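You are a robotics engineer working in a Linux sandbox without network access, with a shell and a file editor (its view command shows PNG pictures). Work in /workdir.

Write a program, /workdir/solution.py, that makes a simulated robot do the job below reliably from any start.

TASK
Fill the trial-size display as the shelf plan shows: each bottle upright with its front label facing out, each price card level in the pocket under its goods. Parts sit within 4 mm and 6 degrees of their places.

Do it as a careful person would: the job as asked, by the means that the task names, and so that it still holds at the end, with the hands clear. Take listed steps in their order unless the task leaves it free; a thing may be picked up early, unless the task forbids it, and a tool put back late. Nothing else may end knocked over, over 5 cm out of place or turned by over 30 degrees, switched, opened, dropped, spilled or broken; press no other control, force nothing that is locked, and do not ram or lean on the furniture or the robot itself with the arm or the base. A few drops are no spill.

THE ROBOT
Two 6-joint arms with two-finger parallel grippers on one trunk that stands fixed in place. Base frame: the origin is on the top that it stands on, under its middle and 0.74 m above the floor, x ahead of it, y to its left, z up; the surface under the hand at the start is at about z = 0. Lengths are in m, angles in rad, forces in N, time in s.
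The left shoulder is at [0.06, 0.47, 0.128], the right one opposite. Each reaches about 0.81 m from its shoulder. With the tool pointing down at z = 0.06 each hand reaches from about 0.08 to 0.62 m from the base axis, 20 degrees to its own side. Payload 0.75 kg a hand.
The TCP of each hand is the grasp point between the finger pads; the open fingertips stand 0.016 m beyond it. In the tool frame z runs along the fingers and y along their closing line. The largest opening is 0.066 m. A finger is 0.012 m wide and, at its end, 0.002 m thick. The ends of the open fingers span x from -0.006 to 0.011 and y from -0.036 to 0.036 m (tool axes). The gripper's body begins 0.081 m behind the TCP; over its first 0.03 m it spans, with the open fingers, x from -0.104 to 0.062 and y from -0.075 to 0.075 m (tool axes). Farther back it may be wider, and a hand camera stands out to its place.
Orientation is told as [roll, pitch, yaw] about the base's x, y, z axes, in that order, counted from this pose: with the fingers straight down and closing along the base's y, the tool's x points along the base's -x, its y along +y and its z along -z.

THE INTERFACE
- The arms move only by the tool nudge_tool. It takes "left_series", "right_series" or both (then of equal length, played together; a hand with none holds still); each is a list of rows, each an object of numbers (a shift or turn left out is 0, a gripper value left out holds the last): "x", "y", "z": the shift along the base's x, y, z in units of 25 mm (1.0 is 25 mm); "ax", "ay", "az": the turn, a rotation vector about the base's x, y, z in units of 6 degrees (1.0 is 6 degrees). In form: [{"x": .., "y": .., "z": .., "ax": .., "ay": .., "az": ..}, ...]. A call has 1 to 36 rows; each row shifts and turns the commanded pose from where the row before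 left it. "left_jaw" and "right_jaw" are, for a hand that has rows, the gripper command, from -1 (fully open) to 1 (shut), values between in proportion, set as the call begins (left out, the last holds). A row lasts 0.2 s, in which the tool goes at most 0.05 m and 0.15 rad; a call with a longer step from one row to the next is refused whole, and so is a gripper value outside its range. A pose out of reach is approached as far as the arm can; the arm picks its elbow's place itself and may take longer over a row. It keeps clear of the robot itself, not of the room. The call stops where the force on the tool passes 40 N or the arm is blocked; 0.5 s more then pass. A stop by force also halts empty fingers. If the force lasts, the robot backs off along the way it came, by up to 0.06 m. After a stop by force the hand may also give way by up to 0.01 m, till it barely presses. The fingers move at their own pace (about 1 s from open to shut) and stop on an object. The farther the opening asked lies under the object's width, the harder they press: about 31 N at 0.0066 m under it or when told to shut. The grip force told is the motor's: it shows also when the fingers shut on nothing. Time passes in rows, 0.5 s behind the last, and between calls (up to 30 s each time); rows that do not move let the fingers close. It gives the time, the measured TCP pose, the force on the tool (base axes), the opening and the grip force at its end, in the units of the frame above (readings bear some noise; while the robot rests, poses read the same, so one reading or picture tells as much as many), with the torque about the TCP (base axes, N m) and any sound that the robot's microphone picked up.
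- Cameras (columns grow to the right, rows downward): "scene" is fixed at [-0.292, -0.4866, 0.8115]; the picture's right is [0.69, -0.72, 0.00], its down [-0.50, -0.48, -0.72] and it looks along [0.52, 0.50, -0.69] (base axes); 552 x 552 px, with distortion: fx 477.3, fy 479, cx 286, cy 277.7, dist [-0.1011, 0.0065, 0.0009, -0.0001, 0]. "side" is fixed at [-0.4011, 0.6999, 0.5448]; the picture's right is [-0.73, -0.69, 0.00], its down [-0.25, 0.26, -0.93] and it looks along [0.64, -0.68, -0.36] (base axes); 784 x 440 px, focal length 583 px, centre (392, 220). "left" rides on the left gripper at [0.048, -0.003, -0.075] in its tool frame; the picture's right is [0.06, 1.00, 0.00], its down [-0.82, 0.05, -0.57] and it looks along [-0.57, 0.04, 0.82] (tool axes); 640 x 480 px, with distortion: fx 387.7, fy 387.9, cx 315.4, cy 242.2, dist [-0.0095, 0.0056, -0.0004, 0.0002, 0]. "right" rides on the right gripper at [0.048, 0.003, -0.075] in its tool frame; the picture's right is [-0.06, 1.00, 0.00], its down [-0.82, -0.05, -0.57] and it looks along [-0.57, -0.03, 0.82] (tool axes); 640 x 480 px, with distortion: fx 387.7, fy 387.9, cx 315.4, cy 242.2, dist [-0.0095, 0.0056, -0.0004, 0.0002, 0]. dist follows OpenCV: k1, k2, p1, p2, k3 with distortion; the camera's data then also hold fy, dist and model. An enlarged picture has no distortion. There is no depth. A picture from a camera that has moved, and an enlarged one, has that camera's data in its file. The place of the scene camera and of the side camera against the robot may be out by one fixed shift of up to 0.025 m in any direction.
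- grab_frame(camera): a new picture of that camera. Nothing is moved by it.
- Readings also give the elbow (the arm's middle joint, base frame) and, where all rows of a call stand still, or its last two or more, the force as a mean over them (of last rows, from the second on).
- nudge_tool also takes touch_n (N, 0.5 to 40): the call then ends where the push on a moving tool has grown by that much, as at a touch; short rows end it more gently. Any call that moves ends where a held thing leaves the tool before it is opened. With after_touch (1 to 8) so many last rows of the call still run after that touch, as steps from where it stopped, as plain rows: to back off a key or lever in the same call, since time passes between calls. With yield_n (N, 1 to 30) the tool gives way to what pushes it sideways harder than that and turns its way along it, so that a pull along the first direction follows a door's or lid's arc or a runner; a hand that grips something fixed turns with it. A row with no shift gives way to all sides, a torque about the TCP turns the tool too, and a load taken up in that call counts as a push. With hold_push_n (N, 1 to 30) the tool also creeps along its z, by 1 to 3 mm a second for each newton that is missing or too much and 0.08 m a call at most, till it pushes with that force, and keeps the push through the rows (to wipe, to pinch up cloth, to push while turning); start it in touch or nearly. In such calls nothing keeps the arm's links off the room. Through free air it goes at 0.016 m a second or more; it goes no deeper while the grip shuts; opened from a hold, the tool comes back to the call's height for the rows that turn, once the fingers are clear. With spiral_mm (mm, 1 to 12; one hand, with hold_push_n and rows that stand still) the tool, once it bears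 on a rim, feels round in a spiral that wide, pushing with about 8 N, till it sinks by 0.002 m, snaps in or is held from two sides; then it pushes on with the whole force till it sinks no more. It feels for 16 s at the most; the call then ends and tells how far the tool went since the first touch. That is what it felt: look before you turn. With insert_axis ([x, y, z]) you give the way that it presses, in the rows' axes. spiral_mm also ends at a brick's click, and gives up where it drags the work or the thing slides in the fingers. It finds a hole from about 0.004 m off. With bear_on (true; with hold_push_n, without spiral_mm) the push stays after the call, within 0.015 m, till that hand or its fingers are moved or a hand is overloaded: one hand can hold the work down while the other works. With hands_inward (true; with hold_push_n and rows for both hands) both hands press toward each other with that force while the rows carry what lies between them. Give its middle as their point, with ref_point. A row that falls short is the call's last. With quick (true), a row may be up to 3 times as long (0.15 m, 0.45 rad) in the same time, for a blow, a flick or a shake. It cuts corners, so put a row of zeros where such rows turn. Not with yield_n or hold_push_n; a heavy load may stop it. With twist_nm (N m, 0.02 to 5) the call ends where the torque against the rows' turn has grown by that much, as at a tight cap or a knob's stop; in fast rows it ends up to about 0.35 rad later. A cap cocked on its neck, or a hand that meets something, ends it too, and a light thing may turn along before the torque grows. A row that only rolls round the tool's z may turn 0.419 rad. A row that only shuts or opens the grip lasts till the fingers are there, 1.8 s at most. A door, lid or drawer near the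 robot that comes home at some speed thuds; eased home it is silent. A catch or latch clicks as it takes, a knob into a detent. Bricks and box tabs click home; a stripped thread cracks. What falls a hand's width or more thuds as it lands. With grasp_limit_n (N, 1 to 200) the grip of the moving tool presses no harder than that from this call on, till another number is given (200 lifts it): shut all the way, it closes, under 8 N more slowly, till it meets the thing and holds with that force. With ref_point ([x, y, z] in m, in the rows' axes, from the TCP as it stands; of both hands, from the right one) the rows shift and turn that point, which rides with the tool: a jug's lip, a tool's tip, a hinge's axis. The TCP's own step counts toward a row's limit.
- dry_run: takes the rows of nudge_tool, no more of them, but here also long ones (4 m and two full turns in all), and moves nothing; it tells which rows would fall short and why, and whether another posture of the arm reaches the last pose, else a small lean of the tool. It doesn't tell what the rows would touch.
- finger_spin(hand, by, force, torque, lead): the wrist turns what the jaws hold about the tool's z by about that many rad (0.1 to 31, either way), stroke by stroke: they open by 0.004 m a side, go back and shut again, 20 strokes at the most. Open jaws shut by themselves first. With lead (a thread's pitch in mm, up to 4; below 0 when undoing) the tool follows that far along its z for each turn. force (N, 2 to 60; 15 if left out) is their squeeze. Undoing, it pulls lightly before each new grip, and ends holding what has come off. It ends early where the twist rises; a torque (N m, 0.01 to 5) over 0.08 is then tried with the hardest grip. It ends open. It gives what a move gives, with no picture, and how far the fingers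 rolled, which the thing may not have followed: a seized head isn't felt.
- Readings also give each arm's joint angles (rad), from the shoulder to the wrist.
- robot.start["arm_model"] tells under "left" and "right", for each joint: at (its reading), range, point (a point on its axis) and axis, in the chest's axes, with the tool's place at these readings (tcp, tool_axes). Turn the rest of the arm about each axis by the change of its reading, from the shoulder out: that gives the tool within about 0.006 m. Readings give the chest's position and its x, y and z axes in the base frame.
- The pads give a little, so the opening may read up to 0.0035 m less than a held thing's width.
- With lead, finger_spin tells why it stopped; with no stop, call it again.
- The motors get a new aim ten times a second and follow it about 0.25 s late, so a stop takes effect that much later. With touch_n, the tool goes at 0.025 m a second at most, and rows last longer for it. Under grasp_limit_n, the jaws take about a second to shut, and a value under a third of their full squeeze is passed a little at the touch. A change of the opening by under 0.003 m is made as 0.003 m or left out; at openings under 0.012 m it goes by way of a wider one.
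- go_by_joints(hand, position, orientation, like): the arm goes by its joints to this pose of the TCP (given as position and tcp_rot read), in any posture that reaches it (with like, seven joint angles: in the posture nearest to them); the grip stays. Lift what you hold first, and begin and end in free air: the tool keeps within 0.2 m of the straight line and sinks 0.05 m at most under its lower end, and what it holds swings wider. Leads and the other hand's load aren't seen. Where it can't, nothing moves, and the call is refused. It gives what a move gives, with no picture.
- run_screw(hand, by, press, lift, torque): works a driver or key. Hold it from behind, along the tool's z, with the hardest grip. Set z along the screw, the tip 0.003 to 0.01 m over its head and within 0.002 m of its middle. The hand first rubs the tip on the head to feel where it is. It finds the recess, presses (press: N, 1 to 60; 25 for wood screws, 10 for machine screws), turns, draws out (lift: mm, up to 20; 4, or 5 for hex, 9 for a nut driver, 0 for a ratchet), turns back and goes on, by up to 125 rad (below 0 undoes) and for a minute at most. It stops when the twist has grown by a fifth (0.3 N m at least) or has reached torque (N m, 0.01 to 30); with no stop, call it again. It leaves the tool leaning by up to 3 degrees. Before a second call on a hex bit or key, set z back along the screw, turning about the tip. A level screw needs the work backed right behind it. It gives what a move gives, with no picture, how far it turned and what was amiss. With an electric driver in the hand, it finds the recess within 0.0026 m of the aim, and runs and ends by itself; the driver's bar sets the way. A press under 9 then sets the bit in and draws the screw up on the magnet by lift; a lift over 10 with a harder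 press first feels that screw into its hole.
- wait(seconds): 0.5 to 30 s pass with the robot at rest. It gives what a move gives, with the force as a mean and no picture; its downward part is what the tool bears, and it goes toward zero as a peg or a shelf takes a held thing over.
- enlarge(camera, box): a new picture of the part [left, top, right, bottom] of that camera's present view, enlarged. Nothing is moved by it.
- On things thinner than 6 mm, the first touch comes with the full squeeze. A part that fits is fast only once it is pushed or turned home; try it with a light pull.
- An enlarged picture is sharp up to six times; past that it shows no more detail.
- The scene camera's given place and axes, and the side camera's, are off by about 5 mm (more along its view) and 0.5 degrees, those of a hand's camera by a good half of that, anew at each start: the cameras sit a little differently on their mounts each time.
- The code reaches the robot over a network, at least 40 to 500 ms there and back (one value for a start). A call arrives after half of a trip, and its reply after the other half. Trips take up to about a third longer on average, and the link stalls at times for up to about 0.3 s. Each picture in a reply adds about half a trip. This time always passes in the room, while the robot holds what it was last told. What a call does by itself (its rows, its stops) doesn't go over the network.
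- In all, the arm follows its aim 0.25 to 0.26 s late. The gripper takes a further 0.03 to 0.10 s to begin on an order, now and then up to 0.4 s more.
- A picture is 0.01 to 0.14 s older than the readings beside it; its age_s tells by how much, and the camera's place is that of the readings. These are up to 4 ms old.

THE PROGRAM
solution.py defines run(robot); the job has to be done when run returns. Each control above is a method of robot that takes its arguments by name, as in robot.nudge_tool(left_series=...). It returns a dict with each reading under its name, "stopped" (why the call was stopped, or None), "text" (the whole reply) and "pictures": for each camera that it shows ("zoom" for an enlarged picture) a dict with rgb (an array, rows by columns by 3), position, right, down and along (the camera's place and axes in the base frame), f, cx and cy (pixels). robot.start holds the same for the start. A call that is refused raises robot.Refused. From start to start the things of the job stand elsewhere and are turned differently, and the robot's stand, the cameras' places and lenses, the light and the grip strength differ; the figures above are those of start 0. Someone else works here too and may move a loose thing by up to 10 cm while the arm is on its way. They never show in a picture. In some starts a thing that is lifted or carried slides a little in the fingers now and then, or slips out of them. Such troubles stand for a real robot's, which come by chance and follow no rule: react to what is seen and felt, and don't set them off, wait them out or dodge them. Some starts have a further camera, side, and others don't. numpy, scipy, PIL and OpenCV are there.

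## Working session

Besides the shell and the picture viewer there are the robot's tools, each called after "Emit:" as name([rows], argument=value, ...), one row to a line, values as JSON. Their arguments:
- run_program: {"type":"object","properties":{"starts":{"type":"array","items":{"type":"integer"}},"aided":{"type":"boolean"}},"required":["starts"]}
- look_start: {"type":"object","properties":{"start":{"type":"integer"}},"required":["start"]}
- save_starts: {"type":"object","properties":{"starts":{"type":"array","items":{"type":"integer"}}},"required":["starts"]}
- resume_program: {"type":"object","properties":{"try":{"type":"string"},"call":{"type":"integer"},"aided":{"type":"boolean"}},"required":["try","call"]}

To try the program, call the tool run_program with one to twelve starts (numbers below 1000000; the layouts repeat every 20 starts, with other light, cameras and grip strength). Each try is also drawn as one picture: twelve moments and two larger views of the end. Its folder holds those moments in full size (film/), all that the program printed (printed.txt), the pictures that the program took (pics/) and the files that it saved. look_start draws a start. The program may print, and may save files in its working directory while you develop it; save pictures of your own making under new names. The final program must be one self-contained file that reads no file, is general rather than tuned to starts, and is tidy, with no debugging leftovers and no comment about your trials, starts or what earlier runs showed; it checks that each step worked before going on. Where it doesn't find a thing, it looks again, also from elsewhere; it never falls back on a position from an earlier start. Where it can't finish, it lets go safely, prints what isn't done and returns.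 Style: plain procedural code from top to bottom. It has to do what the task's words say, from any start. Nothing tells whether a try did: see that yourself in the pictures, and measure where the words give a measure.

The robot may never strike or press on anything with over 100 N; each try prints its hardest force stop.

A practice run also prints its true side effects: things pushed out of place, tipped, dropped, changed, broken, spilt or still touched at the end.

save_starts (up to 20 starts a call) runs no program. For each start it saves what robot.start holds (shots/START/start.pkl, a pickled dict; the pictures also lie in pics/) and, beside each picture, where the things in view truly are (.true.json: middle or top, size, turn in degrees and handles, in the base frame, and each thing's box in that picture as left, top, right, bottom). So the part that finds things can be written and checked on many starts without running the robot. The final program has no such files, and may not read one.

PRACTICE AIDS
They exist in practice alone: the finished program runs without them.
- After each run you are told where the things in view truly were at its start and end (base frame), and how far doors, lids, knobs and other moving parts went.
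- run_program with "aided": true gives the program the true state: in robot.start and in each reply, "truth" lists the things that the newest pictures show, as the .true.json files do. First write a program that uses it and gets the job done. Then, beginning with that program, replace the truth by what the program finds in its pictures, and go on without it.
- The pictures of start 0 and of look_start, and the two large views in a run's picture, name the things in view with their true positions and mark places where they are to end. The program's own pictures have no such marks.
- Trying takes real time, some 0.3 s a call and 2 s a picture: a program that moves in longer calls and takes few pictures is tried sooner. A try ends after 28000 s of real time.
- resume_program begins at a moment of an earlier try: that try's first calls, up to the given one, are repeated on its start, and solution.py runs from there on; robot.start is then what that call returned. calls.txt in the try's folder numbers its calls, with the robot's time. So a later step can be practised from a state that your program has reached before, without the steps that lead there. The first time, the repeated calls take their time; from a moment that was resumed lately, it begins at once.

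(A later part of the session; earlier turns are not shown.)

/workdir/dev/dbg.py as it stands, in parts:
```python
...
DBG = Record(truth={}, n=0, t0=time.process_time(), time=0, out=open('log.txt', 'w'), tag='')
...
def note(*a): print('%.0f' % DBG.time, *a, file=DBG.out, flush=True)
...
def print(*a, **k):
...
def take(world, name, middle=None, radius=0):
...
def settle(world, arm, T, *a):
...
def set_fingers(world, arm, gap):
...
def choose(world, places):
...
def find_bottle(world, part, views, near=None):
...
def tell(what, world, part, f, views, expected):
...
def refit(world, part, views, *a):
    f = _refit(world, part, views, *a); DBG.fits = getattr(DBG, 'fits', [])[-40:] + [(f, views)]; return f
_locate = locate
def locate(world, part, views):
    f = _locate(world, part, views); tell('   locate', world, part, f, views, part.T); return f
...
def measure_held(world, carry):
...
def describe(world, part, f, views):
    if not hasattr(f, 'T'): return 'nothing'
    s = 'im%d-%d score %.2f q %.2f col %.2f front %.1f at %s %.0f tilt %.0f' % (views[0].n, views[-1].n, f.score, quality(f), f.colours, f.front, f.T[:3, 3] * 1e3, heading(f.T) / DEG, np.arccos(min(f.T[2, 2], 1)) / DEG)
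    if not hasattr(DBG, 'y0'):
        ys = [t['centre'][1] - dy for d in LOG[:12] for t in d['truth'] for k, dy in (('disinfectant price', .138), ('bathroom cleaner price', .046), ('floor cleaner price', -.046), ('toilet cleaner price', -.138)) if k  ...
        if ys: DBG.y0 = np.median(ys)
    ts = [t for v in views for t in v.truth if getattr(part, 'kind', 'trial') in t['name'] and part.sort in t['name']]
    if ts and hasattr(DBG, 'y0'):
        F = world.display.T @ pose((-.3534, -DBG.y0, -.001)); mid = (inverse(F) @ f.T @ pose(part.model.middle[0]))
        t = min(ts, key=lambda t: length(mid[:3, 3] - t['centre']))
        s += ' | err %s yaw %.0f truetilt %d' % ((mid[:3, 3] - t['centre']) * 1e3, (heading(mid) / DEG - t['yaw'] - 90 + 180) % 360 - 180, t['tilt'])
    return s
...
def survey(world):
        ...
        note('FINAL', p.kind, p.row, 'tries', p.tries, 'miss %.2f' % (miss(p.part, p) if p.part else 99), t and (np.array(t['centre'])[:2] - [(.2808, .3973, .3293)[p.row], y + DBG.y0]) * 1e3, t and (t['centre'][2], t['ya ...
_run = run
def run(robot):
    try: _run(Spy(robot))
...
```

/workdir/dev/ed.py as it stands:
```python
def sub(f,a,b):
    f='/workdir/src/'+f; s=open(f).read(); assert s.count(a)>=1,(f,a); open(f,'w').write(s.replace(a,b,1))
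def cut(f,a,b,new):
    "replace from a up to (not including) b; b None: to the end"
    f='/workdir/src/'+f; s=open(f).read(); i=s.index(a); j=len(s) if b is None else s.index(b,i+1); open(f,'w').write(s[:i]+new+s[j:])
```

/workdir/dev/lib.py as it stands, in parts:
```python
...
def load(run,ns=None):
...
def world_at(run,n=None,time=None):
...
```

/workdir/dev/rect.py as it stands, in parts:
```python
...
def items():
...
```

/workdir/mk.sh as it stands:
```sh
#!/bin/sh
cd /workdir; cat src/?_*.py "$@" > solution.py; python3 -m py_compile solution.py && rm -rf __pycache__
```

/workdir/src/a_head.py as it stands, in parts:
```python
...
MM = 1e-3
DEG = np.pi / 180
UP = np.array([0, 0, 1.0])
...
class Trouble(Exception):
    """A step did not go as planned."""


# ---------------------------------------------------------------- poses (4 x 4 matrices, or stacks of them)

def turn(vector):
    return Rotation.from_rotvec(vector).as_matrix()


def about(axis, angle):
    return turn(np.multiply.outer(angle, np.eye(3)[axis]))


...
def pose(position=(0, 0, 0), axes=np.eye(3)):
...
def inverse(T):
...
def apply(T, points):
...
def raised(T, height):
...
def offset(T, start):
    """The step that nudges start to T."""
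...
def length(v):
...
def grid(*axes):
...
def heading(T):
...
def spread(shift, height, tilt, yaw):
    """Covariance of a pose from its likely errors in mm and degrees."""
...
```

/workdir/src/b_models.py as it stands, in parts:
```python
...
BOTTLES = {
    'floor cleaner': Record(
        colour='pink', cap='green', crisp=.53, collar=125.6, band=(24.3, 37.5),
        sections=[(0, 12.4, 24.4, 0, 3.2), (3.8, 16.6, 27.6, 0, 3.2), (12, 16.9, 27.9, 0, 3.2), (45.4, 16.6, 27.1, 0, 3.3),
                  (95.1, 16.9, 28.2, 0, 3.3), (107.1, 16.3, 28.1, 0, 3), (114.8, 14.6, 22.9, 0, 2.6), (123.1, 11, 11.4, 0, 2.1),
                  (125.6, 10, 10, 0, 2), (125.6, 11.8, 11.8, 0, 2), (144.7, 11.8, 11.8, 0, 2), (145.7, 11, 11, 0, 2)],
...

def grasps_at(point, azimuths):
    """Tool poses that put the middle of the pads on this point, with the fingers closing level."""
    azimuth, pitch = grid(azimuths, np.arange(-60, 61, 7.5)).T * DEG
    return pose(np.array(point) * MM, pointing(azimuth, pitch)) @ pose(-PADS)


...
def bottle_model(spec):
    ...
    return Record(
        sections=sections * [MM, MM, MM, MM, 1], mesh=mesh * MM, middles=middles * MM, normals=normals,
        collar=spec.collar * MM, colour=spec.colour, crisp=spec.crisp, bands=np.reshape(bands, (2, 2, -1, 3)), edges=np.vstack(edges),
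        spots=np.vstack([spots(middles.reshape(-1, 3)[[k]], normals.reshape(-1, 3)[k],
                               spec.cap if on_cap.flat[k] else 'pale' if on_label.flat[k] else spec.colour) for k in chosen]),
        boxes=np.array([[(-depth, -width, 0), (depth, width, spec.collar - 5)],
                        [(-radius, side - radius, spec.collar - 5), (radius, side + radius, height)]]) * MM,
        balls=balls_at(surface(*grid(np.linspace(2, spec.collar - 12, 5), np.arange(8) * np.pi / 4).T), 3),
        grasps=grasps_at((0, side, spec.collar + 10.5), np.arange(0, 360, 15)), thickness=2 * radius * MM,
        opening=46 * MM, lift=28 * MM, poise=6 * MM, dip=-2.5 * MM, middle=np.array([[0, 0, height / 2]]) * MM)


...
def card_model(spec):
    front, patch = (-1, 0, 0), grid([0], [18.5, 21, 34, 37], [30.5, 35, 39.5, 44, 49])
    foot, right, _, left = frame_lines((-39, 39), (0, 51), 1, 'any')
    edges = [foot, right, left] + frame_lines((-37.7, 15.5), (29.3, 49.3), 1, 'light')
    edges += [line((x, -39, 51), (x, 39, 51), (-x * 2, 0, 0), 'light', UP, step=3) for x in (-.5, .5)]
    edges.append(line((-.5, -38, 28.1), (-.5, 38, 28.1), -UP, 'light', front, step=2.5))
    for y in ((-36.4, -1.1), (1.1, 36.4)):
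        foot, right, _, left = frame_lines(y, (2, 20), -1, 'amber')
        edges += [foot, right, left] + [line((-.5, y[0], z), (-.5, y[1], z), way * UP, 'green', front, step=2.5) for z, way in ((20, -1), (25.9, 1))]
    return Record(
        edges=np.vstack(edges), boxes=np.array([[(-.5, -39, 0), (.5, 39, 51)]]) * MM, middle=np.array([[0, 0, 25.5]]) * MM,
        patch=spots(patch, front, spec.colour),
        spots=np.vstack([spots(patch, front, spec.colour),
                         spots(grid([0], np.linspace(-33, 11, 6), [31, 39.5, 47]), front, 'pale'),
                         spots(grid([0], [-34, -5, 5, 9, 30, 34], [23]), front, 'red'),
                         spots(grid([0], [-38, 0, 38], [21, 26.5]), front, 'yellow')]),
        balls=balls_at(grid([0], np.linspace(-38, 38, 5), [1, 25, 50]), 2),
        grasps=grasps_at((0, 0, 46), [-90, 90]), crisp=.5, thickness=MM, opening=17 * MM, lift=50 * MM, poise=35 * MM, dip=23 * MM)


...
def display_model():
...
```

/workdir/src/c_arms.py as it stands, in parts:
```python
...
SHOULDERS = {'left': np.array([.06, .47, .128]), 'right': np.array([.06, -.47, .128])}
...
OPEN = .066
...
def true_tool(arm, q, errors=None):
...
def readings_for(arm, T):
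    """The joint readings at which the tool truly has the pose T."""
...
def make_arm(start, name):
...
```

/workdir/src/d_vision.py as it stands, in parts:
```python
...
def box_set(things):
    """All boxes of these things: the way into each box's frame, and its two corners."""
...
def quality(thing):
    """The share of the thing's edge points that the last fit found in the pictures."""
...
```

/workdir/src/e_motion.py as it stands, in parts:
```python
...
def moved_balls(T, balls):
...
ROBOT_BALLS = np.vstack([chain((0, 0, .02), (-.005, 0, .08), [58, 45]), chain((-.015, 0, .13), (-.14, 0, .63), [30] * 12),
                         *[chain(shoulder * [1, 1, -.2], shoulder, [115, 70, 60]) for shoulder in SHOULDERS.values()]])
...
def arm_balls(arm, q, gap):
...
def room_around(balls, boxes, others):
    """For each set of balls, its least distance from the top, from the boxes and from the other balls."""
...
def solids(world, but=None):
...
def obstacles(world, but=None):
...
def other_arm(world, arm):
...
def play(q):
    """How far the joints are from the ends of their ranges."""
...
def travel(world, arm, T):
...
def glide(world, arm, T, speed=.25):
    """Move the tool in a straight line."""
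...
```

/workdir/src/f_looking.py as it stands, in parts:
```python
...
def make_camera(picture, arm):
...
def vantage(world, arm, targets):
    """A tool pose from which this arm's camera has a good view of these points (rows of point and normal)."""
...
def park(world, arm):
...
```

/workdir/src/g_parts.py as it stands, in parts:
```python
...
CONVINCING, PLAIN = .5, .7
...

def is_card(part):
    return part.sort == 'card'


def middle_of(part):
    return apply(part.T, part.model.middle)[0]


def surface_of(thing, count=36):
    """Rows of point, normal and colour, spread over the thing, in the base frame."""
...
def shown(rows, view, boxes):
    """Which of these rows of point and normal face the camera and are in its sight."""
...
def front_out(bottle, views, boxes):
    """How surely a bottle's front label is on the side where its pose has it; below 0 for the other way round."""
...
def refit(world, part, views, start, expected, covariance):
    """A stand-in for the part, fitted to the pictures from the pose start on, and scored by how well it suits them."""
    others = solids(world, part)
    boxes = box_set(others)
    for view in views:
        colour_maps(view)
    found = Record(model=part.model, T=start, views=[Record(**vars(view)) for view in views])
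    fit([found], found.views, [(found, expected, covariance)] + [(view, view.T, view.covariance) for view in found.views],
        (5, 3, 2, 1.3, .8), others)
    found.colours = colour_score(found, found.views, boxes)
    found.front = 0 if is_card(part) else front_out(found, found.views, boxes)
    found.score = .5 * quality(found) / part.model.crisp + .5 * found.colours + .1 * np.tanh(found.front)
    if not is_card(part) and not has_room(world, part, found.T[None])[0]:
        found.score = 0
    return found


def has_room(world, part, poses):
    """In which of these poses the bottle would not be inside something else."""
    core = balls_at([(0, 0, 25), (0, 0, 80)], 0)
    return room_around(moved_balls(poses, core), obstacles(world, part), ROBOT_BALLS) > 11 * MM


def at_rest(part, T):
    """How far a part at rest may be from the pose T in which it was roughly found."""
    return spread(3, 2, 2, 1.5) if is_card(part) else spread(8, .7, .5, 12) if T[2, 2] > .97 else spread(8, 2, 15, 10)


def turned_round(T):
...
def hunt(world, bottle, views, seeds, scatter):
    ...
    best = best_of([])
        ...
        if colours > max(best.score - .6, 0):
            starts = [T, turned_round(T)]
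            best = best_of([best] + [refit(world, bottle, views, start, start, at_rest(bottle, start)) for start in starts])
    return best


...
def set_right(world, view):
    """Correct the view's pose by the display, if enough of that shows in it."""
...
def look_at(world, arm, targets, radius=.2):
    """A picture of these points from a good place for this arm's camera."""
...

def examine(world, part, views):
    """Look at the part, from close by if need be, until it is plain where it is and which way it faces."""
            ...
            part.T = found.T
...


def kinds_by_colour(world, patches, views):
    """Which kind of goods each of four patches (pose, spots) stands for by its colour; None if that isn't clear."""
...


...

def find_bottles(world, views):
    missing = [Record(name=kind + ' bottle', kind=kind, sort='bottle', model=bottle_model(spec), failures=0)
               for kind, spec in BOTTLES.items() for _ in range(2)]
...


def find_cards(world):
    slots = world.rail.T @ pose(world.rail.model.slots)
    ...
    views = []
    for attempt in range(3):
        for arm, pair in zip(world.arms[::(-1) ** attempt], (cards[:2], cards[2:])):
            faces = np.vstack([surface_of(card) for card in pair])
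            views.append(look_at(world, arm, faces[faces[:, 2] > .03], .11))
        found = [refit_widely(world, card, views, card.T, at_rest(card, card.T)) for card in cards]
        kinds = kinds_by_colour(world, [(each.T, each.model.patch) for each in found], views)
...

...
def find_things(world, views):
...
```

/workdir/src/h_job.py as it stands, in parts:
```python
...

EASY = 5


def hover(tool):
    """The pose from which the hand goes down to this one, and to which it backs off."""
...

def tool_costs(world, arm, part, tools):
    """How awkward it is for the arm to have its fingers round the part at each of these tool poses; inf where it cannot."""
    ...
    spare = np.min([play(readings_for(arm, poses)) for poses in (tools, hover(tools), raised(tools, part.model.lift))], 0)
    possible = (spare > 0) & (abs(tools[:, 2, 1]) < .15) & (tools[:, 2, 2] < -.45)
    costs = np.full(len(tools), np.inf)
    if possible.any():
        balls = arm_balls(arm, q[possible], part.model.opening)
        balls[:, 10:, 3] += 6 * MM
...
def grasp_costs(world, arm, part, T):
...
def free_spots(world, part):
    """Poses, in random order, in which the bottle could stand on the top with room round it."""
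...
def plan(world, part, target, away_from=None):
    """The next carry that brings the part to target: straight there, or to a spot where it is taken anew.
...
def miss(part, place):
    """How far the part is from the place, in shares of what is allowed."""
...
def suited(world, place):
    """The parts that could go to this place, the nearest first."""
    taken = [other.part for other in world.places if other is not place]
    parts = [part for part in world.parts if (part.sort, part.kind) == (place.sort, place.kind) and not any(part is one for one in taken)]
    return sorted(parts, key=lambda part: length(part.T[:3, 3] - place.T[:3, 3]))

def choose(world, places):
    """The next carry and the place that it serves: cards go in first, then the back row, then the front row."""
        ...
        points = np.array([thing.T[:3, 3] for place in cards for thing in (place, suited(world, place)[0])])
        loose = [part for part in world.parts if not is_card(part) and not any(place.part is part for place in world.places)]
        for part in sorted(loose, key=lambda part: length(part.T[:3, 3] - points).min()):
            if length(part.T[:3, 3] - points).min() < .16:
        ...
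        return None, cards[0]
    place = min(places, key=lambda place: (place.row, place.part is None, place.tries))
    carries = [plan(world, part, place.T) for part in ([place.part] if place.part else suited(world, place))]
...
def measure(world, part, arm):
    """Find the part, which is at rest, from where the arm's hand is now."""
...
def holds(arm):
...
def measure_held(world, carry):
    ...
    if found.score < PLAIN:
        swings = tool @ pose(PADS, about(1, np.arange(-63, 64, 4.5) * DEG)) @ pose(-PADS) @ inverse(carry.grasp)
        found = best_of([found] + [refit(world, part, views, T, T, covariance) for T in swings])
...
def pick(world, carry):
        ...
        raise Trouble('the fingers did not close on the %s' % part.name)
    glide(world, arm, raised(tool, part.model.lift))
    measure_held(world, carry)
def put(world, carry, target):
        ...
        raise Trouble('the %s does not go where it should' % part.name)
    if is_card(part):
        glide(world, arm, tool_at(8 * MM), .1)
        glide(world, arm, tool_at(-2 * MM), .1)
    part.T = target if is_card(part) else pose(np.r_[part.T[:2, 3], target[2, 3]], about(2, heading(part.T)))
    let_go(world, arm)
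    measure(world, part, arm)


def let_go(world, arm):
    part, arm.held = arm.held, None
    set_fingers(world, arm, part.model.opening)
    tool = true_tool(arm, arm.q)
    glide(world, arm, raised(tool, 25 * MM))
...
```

```bash
cd /workdir; cp -r src /tmp/src_bak_$(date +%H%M); cat > dev/e1.py <<'EOF'
from ed import *
# models
sub('b_models.py','''def grasps_at(point, azimuths):
    """Tool poses that put the middle of the pads on this point, with the fingers closing level."""
    azimuth, pitch = grid(azimuths, np.arange(-60, 61, 7.5)).T * DEG''','''def grasps_at(point, azimuths, steepest):
    """Tool poses that put the middle of the pads on this point, with the fingers closing level."""
    azimuth, pitch = grid(azimuths, np.arange(-steepest, steepest + 1, 7.5)).T * DEG''')
sub('b_models.py','np.arange(0, 360, 15)), thickness','np.arange(0, 360, 15), 90), thickness')
sub('b_models.py','grasps=grasps_at((0, 0, 46), [-90, 90]), crisp=.5, thickness','grasps=grasps_at((0, 0, 46), [-90, 90], 45), thickness')
# attempt helper
sub('a_head.py','''    """A step did not go as planned."""
''','''    """A step did not go as planned."""


def attempt(step, *arguments):
    """Do a step, and tell whether it went through."""
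    try:
        step(*arguments)
    except Exception as trouble:
        print('%s: %s' % (step.__name__, trouble))
        return False
    return True
''')
# scores
cut('g_parts.py','    found.colours = colour_score(found, found.views, boxes)','def has_room','''    if is_card(part):
        found.front = 1
        found.score = .55 * (quality(found) + max(found.support[:, 1] / (found.support[:, 0] + 15)))
    else:
        boxes = box_set(others)
        found.front = front_out(found, found.views, boxes)
        found.score = .5 * quality(found) / part.model.crisp + .5 * colour_score(found, found.views, boxes) + .1 * np.tanh(found.front)
        found.score *= has_room(world, part, found.T[None])[0]
    return found


''')
sub('g_parts.py','''    others = solids(world, part)
    boxes = box_set(others)
    for view in views:''','''    others = solids(world, part)
    for view in views:''')
sub('g_parts.py','''            starts = [T, turned_round(T)]
''','''            starts = [T, turned_round(T)]
            if is_lying(T):
                starts += [start @ pose(2 * bottle.model.middle[0], about(1, np.pi)) for start in starts]
''')
sub('g_parts.py','''def middle_of(part):''','''def is_lying(T):
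    return T[2, 2] < .97


def middle_of(part):''')
sub('g_parts.py','spread(8, .7, .5, 12) if T[2, 2] > .97 else spread(8, 2, 15, 10)','spread(8, 2, 15, 10) if is_lying(T) else spread(8, .7, .5, 12)')
cut('g_parts.py','def examine(','def kinds_by_colour','''def look_closer(world, arm, targets, radius, views):
    views.append(look_at(world, arm, targets, radius))


def examine(world, part, views):
    """Look at the part, from close by if need be, until it is plain where it is and which way it faces."""
    views, seen = list(views), False
    for arm in 2 * sorted(world.arms, key=lambda arm: -arm.side * part.T[1, 3]):
        found = locate(world, part, views)
        if found.score > CONVINCING:
            part.T, seen = found.T, True
        if found.score > PLAIN and found.front > .4:
            break
        attempt(look_closer, world, arm, surface_of(part), .16, views)
    return seen


''')
cut('g_parts.py','def find_bottles(','def find_cards','''def find_bottles(world, missing, views):
    """Search the whole top for these bottles, with more and more pictures, and enter those that are found."""
    for x in (.15, .45, .3, .2, .5, None):
        for bottle in missing:
            found = find_bottle(world, bottle, views)
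            if found.score > CONVINCING:
                bottle.T = found.T
                world.parts.append(bottle)
        missing = [bottle for bottle in missing if not among(bottle, world.parts)]
        if not missing or x is None:
            break
        for arm in world.arms:
            patch = grid([x - .07, x, x + .07], world.display.T[1, 3] + arm.side * np.arange(.2, .4, .06), [.06])
            attempt(look_closer, world, arm, np.c_[patch, np.tile(UP, (len(patch), 1))], 1, views)


''')
sub('g_parts.py','''def is_card(part):''','''def among(thing, things):
    return any(thing is each for each in things)


def is_card(part):''')
sub('g_parts.py','''    for attempt in range(3):
        for arm, pair in zip(world.arms[::(-1) ** attempt], (cards[:2], cards[2:])):
            faces = np.vstack([surface_of(card) for card in pair])
            views.append(look_at(world, arm, faces[faces[:, 2] > .03], .11))
''','''    for order in (1, -1, 1):
        for arm, pair in zip(world.arms[::order], (cards[:2], cards[2:])):
            faces = np.vstack([surface_of(card) for card in pair])
            attempt(look_closer, world, arm, faces[faces[:, 2] > .03], .11, views)
''')
sub('g_parts.py','''    find_bottles(world, views)
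''','''    find_bottles(world, [Record(name=kind + ' bottle', kind=kind, sort='bottle', model=bottle_model(spec), failures=0)
                         for kind, spec in BOTTLES.items() for _ in range(2)], views)
''')
s=open('/workdir/src/g_parts.py').read().rstrip('\n')
s+='''


def all_pictures(world):
    return [set_right(world, take(world, name)) for name in world.cameras]


def find_again(world, part, views):
    """Find a part that may have moved; one that cannot be found any more is struck off."""
    if not examine(world, part, views):
        world.parts = [other for other in world.parts if other is not part]
        if not is_card(part):
            find_bottles(world, [part], all_pictures(world))
            if among(part, world.parts):
                examine(world, part, all_pictures(world))


def watch(world):
    """See that the bottles on the top still stand where they stood."""
    views = all_pictures(world)
    for part in loose_bottles(world):
        rows, boxes = surface_of(part), box_set(solids(world, part))
        if sum(shown(rows, view, boxes).sum() for view in views) > 5 and colour_score(part, views, boxes) < .25:
            find_again(world, part, views)


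def loose_bottles(world):
    return [part for part in world.parts if not is_card(part) and not among(part, [place.part for place in world.places])]


def inspect(world):
    """Look the filled display over from both sides, and find anew whatever is not as it was left."""
    views, faces = [], np.vstack([surface_of(part, 8) for part in world.parts])
    for arm in world.arms:
        attempt(look_closer, world, arm, faces[(faces[:, 1] - world.display.T[1, 3]) * arm.side > 0], .16, views)
        park(world, arm)
    views += all_pictures(world)
    for part in world.parts:
        found = refit(world, part, views, part.T, part.T, at_rest(part, part.T))
        if found.score < CONVINCING or found.front < -.2 or miss(part, found) > .6:
            find_again(world, part, views)
'''
open('/workdir/src/g_parts.py','w').write(s)
# job
sub('h_job.py','(tools[:, 2, 2] < -.45)','(tools[:, 2, 2] < .05)')
sub('h_job.py','''and not any(part is one for one in taken)]''','''and not among(part, taken)]''')
sub('h_job.py','''        loose = [part for part in world.parts if not is_card(part) and not any(place.part is part for place in world.places)]
        for part in sorted(loose, key''','''        for part in sorted(loose_bottles(world), key''')
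sub('h_job.py','np.arange(-63, 64, 4.5)','np.arange(-94.5, 95, 4.5)')
cut('h_job.py','    glide(world, arm, raised(tool, part.model.lift))',None,'''    if is_lying(part.T):
        glide(world, arm, raised(tool, 150 * MM))
        measure_held(world, carry)
    else:
        glide(world, arm, raised(tool, part.model.lift))


def line_up(world, carry, goal):
    """Correct the held part's pose until the cameras see it at goal."""
    for _ in range(4):
        settle(world, carry.arm, goal @ inverse(carry.arm.grip), .6 * MM)
        measure_held(world, carry)
        step = offset(carry.part.T, goal)
        if length(step[:2]) < MM and length(step[3:]) < 1.5 * DEG:
            break


def put(world, carry, target):
    """Set the held part down: a card is first dipped into its slot, to see that it does not catch on the rim."""
    arm, part, model, helper = carry.arm, carry.part, carry.part.model, other_arm(world, carry.arm)
    exact = is_card(part) or target[2, 3] > .02
    park(world, helper)
    travel(world, arm, raised(target, model.lift) @ inverse(arm.grip))
    settle(world, arm, raised(target, model.lift) @ inverse(arm.grip), 3 * MM)
    if exact:
        travel(world, helper, vantage(world, helper, surface_of(Record(T=raised(target, model.poise), model=model))))
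    measure_held(world, carry)
    for count, (x, y) in enumerate(CARD_AIMS):
        aim = target @ pose(np.array([x, y, 0]) * MM) if is_card(part) else target
        if exact:
            line_up(world, carry, raised(aim, model.poise))
        else:
            settle(world, arm, raised(aim, model.poise) @ inverse(arm.grip))
        glide(world, arm, raised(aim, model.dip) @ inverse(arm.grip), .1)
        measure_held(world, carry)
        step = offset(part.T, raised(target, max(model.dip, 0)))
        allowed = (2.5 if is_card(part) else 1.5 + .2 * count if exact else 8) * MM
        if length(step[:2]) < allowed and step[2] < 2.5 * MM and length(step[3:]) < 3.5 * DEG:
            break
        glide(world, arm, raised(true_tool(arm, arm.q), model.poise - model.dip))
    else:
        raise Trouble('the %s does not go where it should' % part.name)
    if is_card(part):
        glide(world, arm, raised(aim, 8 * MM) @ inverse(arm.grip), .1)
        glide(world, arm, raised(aim, -2 * MM) @ inverse(arm.grip), .1)
    part.T = target if is_card(part) else pose(np.r_[part.T[:2, 3], target[2, 3]], about(2, heading(part.T)))
    let_go(world, arm)
    measure(world, part, arm)


def let_go(world, arm):
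    part, arm.held = arm.held, None
    set_fingers(world, arm, part.model.opening)
    tool = true_tool(arm, arm.q)
    glide(world, arm, raised(tool, 25 * MM))
    glide(world, arm, hover(tool))
    set_fingers(world, arm, OPEN)


def refuge(world, carry):
    """Where on the top the held bottle can best be stood as it is gripped."""
    part = carry.part
    spots = np.vstack([free_spots(world, part)[:800] for _ in range(4)])
    costs = tool_costs(world, carry.arm, part, spots @ inverse(carry.arm.grip)) + 5 * length(spots[:, :3, 3] - part.T[:3, 3])
    if not np.isfinite(costs).any():
        raise Trouble('there is nowhere to stand the %s' % part.name)
    return spots[costs.argmin()]


def deliver(world, carry):
    """Put the held part at its target, or aside if it sits in the fingers in a way that does not allow that."""
    tool = carry.target @ inverse(carry.arm.grip)
    possible = is_card(carry.part) or np.isfinite(tool_costs(world, carry.arm, carry.part, tool[None])[0])
    put(world, carry, carry.target if possible else refuge(world, carry))


def put_back(world, carry):
    put(world, carry, carry.origin if is_card(carry.part) else refuge(world, carry))


def rise(world, arm):
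    glide(world, arm, raised(true_tool(arm, arm.q), arm.held.model.lift))


def lower(world, arm):
    """Bring the held part straight down onto whatever is under it."""
    balls = moved_balls(arm.held.T, arm.held.model.balls)
    drop = room_around(raised_balls(balls, -np.arange(0, .4, .002)), box_set(solids(world, arm.held)), ROBOT_BALLS)
    glide(world, arm, raised(true_tool(arm, arm.q), -.002 * np.argmax(drop < 0)), .15)


def recover(world, carry):
    """After a mishap, get the hand empty and clear, and find out where the part is."""
    arm, part = carry.arm, carry.part
    part.failures += 1
    for step in (deliver, deliver, put_back, put_back):
        if arm.held and holds(arm):
            attempt(rise, world, arm)
            attempt(step, world, carry)
    if arm.held and holds(arm):
        attempt(lower, world, arm)
    if arm.held:
        attempt(let_go, world, arm)
    for each in (other_arm(world, arm), arm):
        attempt(park, world, each)
    find_again(world, part, all_pictures(world))


def open_places(world):
    """Enter which part stands at which place; gives the places that still need work."""
    for place in world.places:
        place.part = None
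        place.part = next((part for part in suited(world, place) if miss(part, place) < 5), None)
    return [place for place in world.places if not (place.part and miss(place.part, place) < min(.55 + .05 * place.tries, .9))]


def fill(world):
    while places := [place for place in open_places(world) if place.tries < 10 and suited(world, place)]:
        carry, place = choose(world, places)
        place.tries += 1
        if carry:
            if not (attempt(pick, world, carry) and attempt(deliver, world, carry)):
                attempt(recover, world, carry)
            open_places(world)
            attempt(watch, world)


def prepare(world):
    find_things(world, survey(world))


def run(robot):
    start = robot.start
    world = Record(robot=robot, arms=[make_arm(start, name) for name in SHOULDERS], parts=[], places=[],
                   display=Record(model=display_model(), T=pose()), fixtures=[],
                   no_go=[Record(T=pose(), model=Record(boxes=np.array([[(.1, -1, 0), (1, 1, .2)]])))])
    arms = {arm.name: arm for arm in world.arms}
    world.cameras = {name: make_camera(picture, arms.get(name)) for name, picture in start['pictures'].items()}
    if attempt(prepare, world):
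        for _ in range(3):
            attempt(fill, world)
            attempt(inspect, world)
            if not open_places(world):
                break
    for arm in world.arms:
        attempt(park, world, arm)
    if not world.places:
        print('Not done: nothing was put into the display.')
    for place in open_places(world):
        print('Not done: the %s %s %s.' % (place.kind, place.sort, ('in its pocket', 'in the back row', 'in the front row')[place.row]))
''')
sub('h_job.py','''    balls = moved_balls(arm.held.T, arm.held.model.balls)
    drop = room_around(raised_balls(balls, -np.arange(0, .4, .002)), box_set(solids(world, arm.held)), ROBOT_BALLS)
    glide(world, arm, raised(true_tool(arm, arm.q), -.002 * np.argmax(drop < 0)), .15)''','''    heights = -np.arange(0, .5, .002)
    room = room_around(moved_balls(raised(arm.held.T, heights), arm.held.model.balls), box_set(solids(world, arm.held)), ROBOT_BALLS)
    glide(world, arm, raised(true_tool(arm, arm.q), heights[np.argmax(room < 0)]), .15)''')
sub('h_job.py','''EASY = 5
''','''EASY = 5
# Where a card's foot is aimed, try by try, in mm from the middle of its pocket.
CARD_AIMS = [(-.5, -.3), (-.5, -.3), (-.5, -1.1), (-.5, .5), (-1.3, -.3), (.5, -.3), (-.5, -.3)]
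''')
# dev hooks
f='/workdir/dev/dbg.py'; s=open(f).read()
s=s.replace("f.score, quality(f), f.colours, f.front","f.score, quality(f), colour_score(f, f.views, box_set(solids(world, part))), f.front")
s=s.replace("_run = run\n","""def attempt(step, *a):
    try: step(*a)
    except Exception as e:
        print('%s: %s' % (step.__name__, str(e)[:110]))
        if not isinstance(e, Trouble): traceback.print_exc(file=sys.stdout)
        return False
    return True
_watch = watch
def watch(world):
    DBG.cs = []; _watch(world); note('  watch', np.array(DBG.cs[:len(loose_bottles(world))]) * 10)
_colour_score = colour_score
def colour_score(*a):
    c = _colour_score(*a); getattr(DBG, 'cs', []).append(c); return c
_inspect = inspect
def inspect(world):
    note('INSPECT'); DBG.all = True
    try: _inspect(world)
    finally: DBG.all = False
_find_again = find_again
def find_again(world, part, views):
    note('  AGAIN', part.name); a, DBG.all = getattr(DBG, 'all', 0), False
    try: _find_again(world, part, views)
    finally: DBG.all = a
_run = run
""")
s=s.replace("[(f, views)]; return f","[(f, views)]\n    if getattr(DBG, 'all', 0): tell('   inspect', world, part, f, views, part.T)\n    return f")
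open(f,'w').write(s)
EOF
cd dev && PYTHONPATH=. python3 e1.py && cd .. && ./mk.sh dev/dbg.py && grep -n "attempt" src/*.py | grep -v "attempt(" 
cat > dev/r3.py <<'EOF'
from lib import *
import time
for t in (266,3463):
    w=world_at('013_start5',time=t)
    p=[p for p in w.parts if p.T[2,2]<.5][0]; print(p.T[:3,3],p.T[:3,2])
    for a in w.arms: print(a.name, np.sort(grasp_costs(w,a,p,p.T))[:6])
    for k in range(3):
        t0=time.time(); c=plan(w,p,w.places[4].T)
        if c:
            G=c.target@c.grasp; H=p.T@c.grasp; print(c.arm.name,c.cost,c.target[:3,3],'tool z start',H[:3,2],'end',G[:3,2],G[:3,0],readings_for(c.arm,G),time.time()-t0)
        else: print(None)
EOF
cd dev; PYTHONPATH=. python3 r3.py
```

```text
Traceback (most recent call last):
  File "/workdir/dev/r3.py", line 1, in <module>
    from lib import *
  File "/workdir/dev/lib.py", line 2, in <module>
    for _f in sorted(glob.glob('/workdir/src/?_*.py')): exec(compile(open(_f).read(),_f,'exec'))
                                                        ~~~~^^^^^^^^^^^^^^^^^^^^^^^^^^^^^^^^^^^^
  File "/workdir/src/a_head.py", line 11, in <module>
    import cv2
ModuleNotFoundError: No module named 'cv2'
```

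```bash
cd /workdir/dev; echo $PYTHONPATH; python3 r3.py 2>&1 | tail -20 || true
```

```text
[0.2  0.42 0.02] [ 0.32 -0.95 -0.  ]
left [inf inf inf inf inf inf]
right [inf inf inf inf inf inf]
None
None
None
[0.2  0.42 0.02] [ 0.32 -0.95 -0.  ]
left [inf inf inf inf inf inf]
right [inf inf inf inf inf inf]
None
None
None
```

```bash
cd /workdir/dev; cat > r3.py <<'EOF'
from lib import *
import time
for t in (266,3463):
    w=world_at('013_start5',time=t)
    p=[p for p in w.parts if p.T[2,2]<.5][0]; print(p.T[:3,3],p.T[:3,2], 'cap',apply(p.T,np.array([[0,0,.128]])), 'rail',w.rail.T[:3,3],'disp',w.display.T[:3,3])
    print([(q.name[:4],np.round(q.T[:2,3],2)) for q in w.parts if q is not p and length(q.T[:2,3]-p.T[:2,3])<.25])
    a=w.arms[0]
    tools=p.T@p.model.grasps; q=readings_for(a,tools)
    ok=(abs(tools[:,2,1])<.15)&(tools[:,2,2]<-.3)
    balls=arm_balls(a,q[ok],.046); balls[:,10:,3]+=6*MM; balls[:,:4,3]-=4*MM
    room=np.array([room_around(balls[:,[k]],obstacles(w,p),ROBOT_BALLS) for k in range(balls.shape[1])]).T
    for T,pl,r,qq in list(zip(tools[ok],play(q[ok]),room,q[ok])): print(a.name,'%.2f'%pl,qq,T[:3,2],T[:3,0],'%.1f'%(r.min()*1e3),r.argmin())
    break
EOF
python3 r3.py; python3 - <<'EOF'
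import cv2
a=cv2.imread('/workdir/runs/013_start5/im006.jpg'); b=cv2.imread('/workdir/runs/013_start5/im005.jpg')
cv2.imwrite('/workdir/v/a.png',cv2.hconcat([a,b]))
EOF
```

```text
[0.2  0.42 0.02] [ 0.32 -0.95 -0.  ] cap [[0.24 0.3  0.02]] rail [0.2  0.13 0.  ] disp [0.36 0.14 0.  ]
[('floo', array([0.38, 0.43])), ('toil', array([0.29, 0.39]))]
left 0.21 [-0.95  0.69  1.72  0.23  1.89  0.22] [-0.32  0.87 -0.38] [-0.06  0.38  0.92] -52.3 22
left 0.31 [-0.94  0.61  1.78  0.21  1.79  0.23] [-0.31  0.81 -0.5 ] [-0.1   0.49  0.86] -40.0 22
left 0.41 [-0.92  0.52  1.84  0.19  1.69  0.24] [-0.3   0.74 -0.61] [-0.14  0.59  0.79] -40.0 22
left 0.52 [-0.91  0.44  1.9   0.16  1.58  0.25] [-0.28  0.65 -0.7 ] [-0.18  0.69  0.71] -38.0 22
left 0.63 [-0.88  0.35  1.97  0.14  1.47  0.27] [-0.25  0.56 -0.79] [-0.21  0.77  0.61] -24.9 22
left 0.74 [-0.86  0.27  2.04  0.11  1.36  0.3 ] [-0.22  0.45 -0.86] [-0.24  0.83  0.5 ] -7.8 22
left 0.83 [-0.83  0.18  2.12  0.07  1.24  0.33] [-0.19  0.34 -0.92] [-0.27  0.88  0.38] -6.4 7
left 0.75 [-0.8   0.1   2.2   0.03  1.12  0.38] [-0.15  0.22 -0.96] [-0.29  0.92  0.26] -5.6 7
left 0.65 [-0.76  0.02  2.28 -0.03  1.    0.45] [-0.11  0.1  -0.99] [-0.31  0.94  0.13] -4.8 7
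left 0.53 [-0.71 -0.05  2.36 -0.11  0.88  0.55] [-0.07 -0.02 -1.  ] [-0.32  0.95  0.  ] -3.9 7
left 0.27 [-0.69 -0.07  2.38 -0.11  0.88 -2.58] [-0.07 -0.02 -1.  ] [ 0.32 -0.95 -0.  ] -0.6 2
left 0.17 [-0.74  0.    2.3  -0.03  1.   -2.68] [-0.11  0.1  -0.99] [ 0.31 -0.94 -0.13] -1.4 2
left 0.10 [-0.79  0.08  2.22  0.03  1.12 -2.75] [-0.15  0.22 -0.96] [ 0.29 -0.92 -0.26] -2.2 2
left 0.05 [-0.82  0.16  2.14  0.08  1.24 -2.8 ] [-0.19  0.34 -0.92] [ 0.27 -0.88 -0.38] -2.9 2
left 0.01 [-0.85  0.24  2.07  0.11  1.36 -2.84] [-0.22  0.45 -0.86] [ 0.24 -0.83 -0.5 ] -3.6 2
left -0.01 [-0.88  0.33  1.99  0.14  1.47 -2.86] [-0.25  0.56 -0.79] [ 0.21 -0.77 -0.61] -4.2 2
left -0.03 [-0.9   0.41  1.92  0.17  1.59 -2.88] [-0.28  0.65 -0.7 ] [ 0.18 -0.69 -0.71] -10.0 24
left -0.05 [-0.92  0.5   1.86  0.19  1.69 -2.9 ] [-0.3   0.74 -0.61] [ 0.14 -0.59 -0.79] -21.2 24
left -0.06 [-0.93  0.58  1.79  0.21  1.8  -2.91] [-0.31  0.81 -0.5 ] [ 0.1  -0.49 -0.86] -20.8 24
left -0.06 [-0.95  0.66  1.74  0.24  1.9  -2.91] [-0.32  0.87 -0.38] [ 0.06 -0.38 -0.92] -24.3 16
```

```bash
cd /workdir/dev; sed -i 's/for t in (266,3463):/for t in (3463,):/; s/(tools\[:,2,2\]<-.3)/(tools[:,2,2]<-.8)/' r3.py; python3 r3.py
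```

```text
[0.2  0.42 0.02] [ 0.32 -0.95 -0.  ] cap [[0.24 0.3  0.02]] rail [0.2  0.13 0.  ] disp [0.36 0.14 0.  ]
[('floo', array([0.4 , 0.27])), ('floo', array([0.33, 0.27])), ('bath', array([0.45, 0.42])), ('bath', array([0.2 , 0.18]))]
left 0.75 [-0.86  0.26  2.05  0.11  1.35  0.3 ] [-0.22  0.45 -0.86] [-0.24  0.83  0.5 ] -26.0 15
left 0.82 [-0.83  0.18  2.13  0.07  1.24  0.33] [-0.19  0.34 -0.92] [-0.27  0.88  0.38] -26.0 15
left 0.75 [-0.8   0.1   2.2   0.03  1.12  0.38] [-0.15  0.22 -0.96] [-0.29  0.92  0.26] -26.0 15
left 0.65 [-0.76  0.02  2.28 -0.03  1.    0.45] [-0.11  0.1  -0.99] [-0.31  0.94  0.13] -24.4 15
left 0.53 [-0.71 -0.06  2.36 -0.11  0.88  0.54] [-0.07 -0.02 -1.  ] [-0.32  0.95  0.  ] -11.1 15
left 0.27 [-0.7  -0.08  2.39 -0.11  0.88 -2.58] [-0.07 -0.02 -1.  ] [ 0.32 -0.95 -0.  ] -18.1 16
left 0.17 [-0.75 -0.    2.31 -0.03  1.   -2.68] [-0.11  0.1  -0.99] [ 0.31 -0.94 -0.13] -26.0 16
left 0.10 [-0.79  0.07  2.23  0.03  1.12 -2.75] [-0.15  0.22 -0.96] [ 0.29 -0.92 -0.26] -26.0 16
left 0.05 [-0.83  0.15  2.15  0.07  1.24 -2.8 ] [-0.19  0.34 -0.92] [ 0.27 -0.88 -0.38] -26.0 10
left 0.01 [-0.86  0.24  2.07  0.11  1.36 -2.84] [-0.22  0.45 -0.86] [ 0.24 -0.83 -0.5 ] -26.0 10
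```

View /workdir/v/a.png

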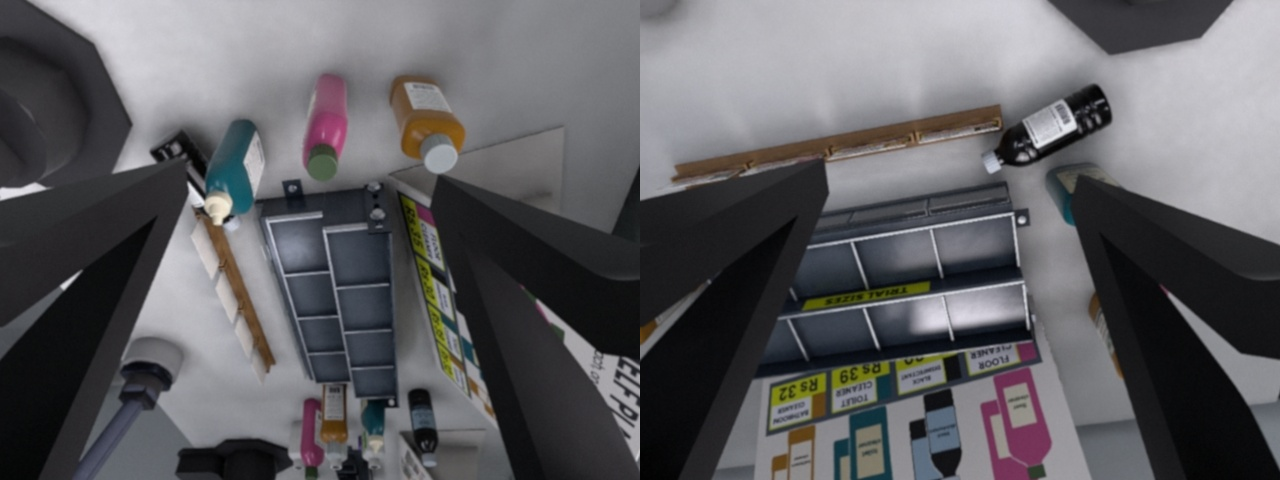

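```bash
cd /workdir; cat > dev/e2.py <<'EOF'
from ed import *
sub('h_job.py','''def tool_costs(''','''def opening_for(part):
    return part.model.opening - 12 * MM * is_lying(part.T)


def tool_costs(''')
sub('h_job.py','arm_balls(arm, q[possible], part.model.opening)','arm_balls(arm, q[possible], opening_for(part))')
sub('h_job.py','''    set_fingers(world, arm, part.model.opening)
    settle''','''    set_fingers(world, arm, opening_for(part))
    settle''')
sub('g_parts.py','return T[2, 2] < .97','return T[2, 2] < .8')
sub('g_parts.py','if is_lying(T) else spread(8, .7','if T[2, 2] < .97 else spread(8, .7')
cut('h_job.py','def choose(','    place = min(places','''def make_room(world, cramped):
    """A carry that takes a standing bottle away from these parts and places: to its own place if that is in the back row."""
    points = np.array([thing.T[:3, 3] for pair in cramped for thing in pair])
    for part in sorted(loose_bottles(world), key=lambda part: length(part.T[:3, 3] - points).min()):
        if length(part.T[:3, 3] - points).min() < .16 and not is_lying(part.T):
            back, front = [place for place in world.places if (place.sort, place.kind) == (part.sort, part.kind)]
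            carry = plan(world, part, front.T, points) if back.part else plan(world, part, back.T)
            if carry and back.tries < MOST_TRIES:
                return carry, cramped[0][1] if back.part else back
    return None, cramped[0][1]


def choose(world, places):
    """The next carry and the place that it serves. What needs most room comes first: lying bottles, cards, back row, front row."""
    cramped = [(part, place) for place in places for part in suited(world, place) if is_card(part) or is_lying(part.T)]
    for part, place in sorted(cramped, key=lambda pair: is_card(pair[0])):
        carry = plan(world, part, place.T)
        if carry and (carry.cost < 2 * EASY or place.tries or not is_card(part)):
            return carry, place
    if cramped:
        return make_room(world, cramped)
''')
sub('h_job.py','EASY = 5\n','EASY, MOST_TRIES = 5, 10\n')
sub('h_job.py','place.tries < 10','place.tries < MOST_TRIES')
EOF
cd dev; python3 e2.py; cat > r3.py <<'EOF'
from lib import *
import time,json
w=world_at('013_start5',time=266)
p=[p for p in w.parts if p.T[2,2]<.5][0]
for a in w.arms: print(a.name, np.sort(grasp_costs(w,a,p,p.T))[:6])
for k in range(3):
    t0=time.time(); c,pl=choose(w,open_places(w))
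    if c:
        G=c.target@c.grasp; H=c.part.T@c.grasp; print(c.part.name,c.arm.name,c.cost,c.target[:3,3],'tool z start',H[:3,2],'end',G[:3,2],G[:3,0],readings_for(c.arm,G),time.time()-t0)
    else: print(None)
for s in (5,17,25,37,45,57):
    try: d=json.load(open(f'/workdir/shots/{s}/pics/000_scene.true.json'))
    except Exception as e: continue
    d=d if isinstance(d,list) else d.get('things',d)
    print(s,[(t['name'][11:15],np.round(t['centre'],3).tolist(),t['yaw'],t['tilt']) for t in d if 'bottle' in t['name'] and 'trial' in t['name'] and t['centre'][1]>.1])
EOF
python3 r3.py; ls ../shots
```

```text
left [3.27  inf  inf  inf  inf  inf]
right [inf inf inf inf inf inf]
disinfectant bottle left 15.442162001020062 [0.12 0.11 0.  ] tool z start [-0.15  0.22 -0.96] end [ 0.84 -0.48 -0.26] [ 0.22 -0.13  0.97] [-1.97  0.15  2.33  1.48  1.29  0.65] 1.3571696281433105
disinfectant bottle left 15.494293391788133 [0.14 0.08 0.  ] tool z start [-0.15  0.22 -0.96] end [ 0.68 -0.68 -0.26] [ 0.18 -0.18  0.97] [-1.82  0.09  2.43  1.84  1.05  0.58] 1.1961009502410889
disinfectant bottle left 15.480235013619541 [0.09 0.14 0.  ] tool z start [-0.15  0.22 -0.96] end [ 0.93 -0.25 -0.26] [ 0.25 -0.07  0.97] [-2.09  0.24  2.19  1.19  1.54  0.65] 1.5602397918701172
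5 [(' cle', [0.382, 0.424, 0.073], -113.0, 0), ('fect', [0.224, 0.352, 0.023], 18.0, 90), ('t cl', [0.285, 0.387, 0.075], -91.0, 0), ('oom ', [0.471, 0.42, 0.073], -14.0, 0)]
17 [(' cle', [0.389, 0.417, 0.073], -126.0, 0), ('fect', [0.23, 0.439, 0.023], 151.0, 90), ('t cl', [0.307, 0.452, 0.075], 100.0, 0), ('oom ', [0.499, 0.476, 0.073], -136.0, 0)]
0
1
10
11
12
13
14
15
16
17
18
19
2
3
4
5
6
7
8
9
```

```bash
cd /workdir; ./mk.sh dev/dbg.py; ls runs | tail -3; du -sh runs; df -h . | tail -1
```

```text
013_start1
013_start5
014_start1
1.3G	runs
/dev/vda        252G  3.3G   78G   5% /
```

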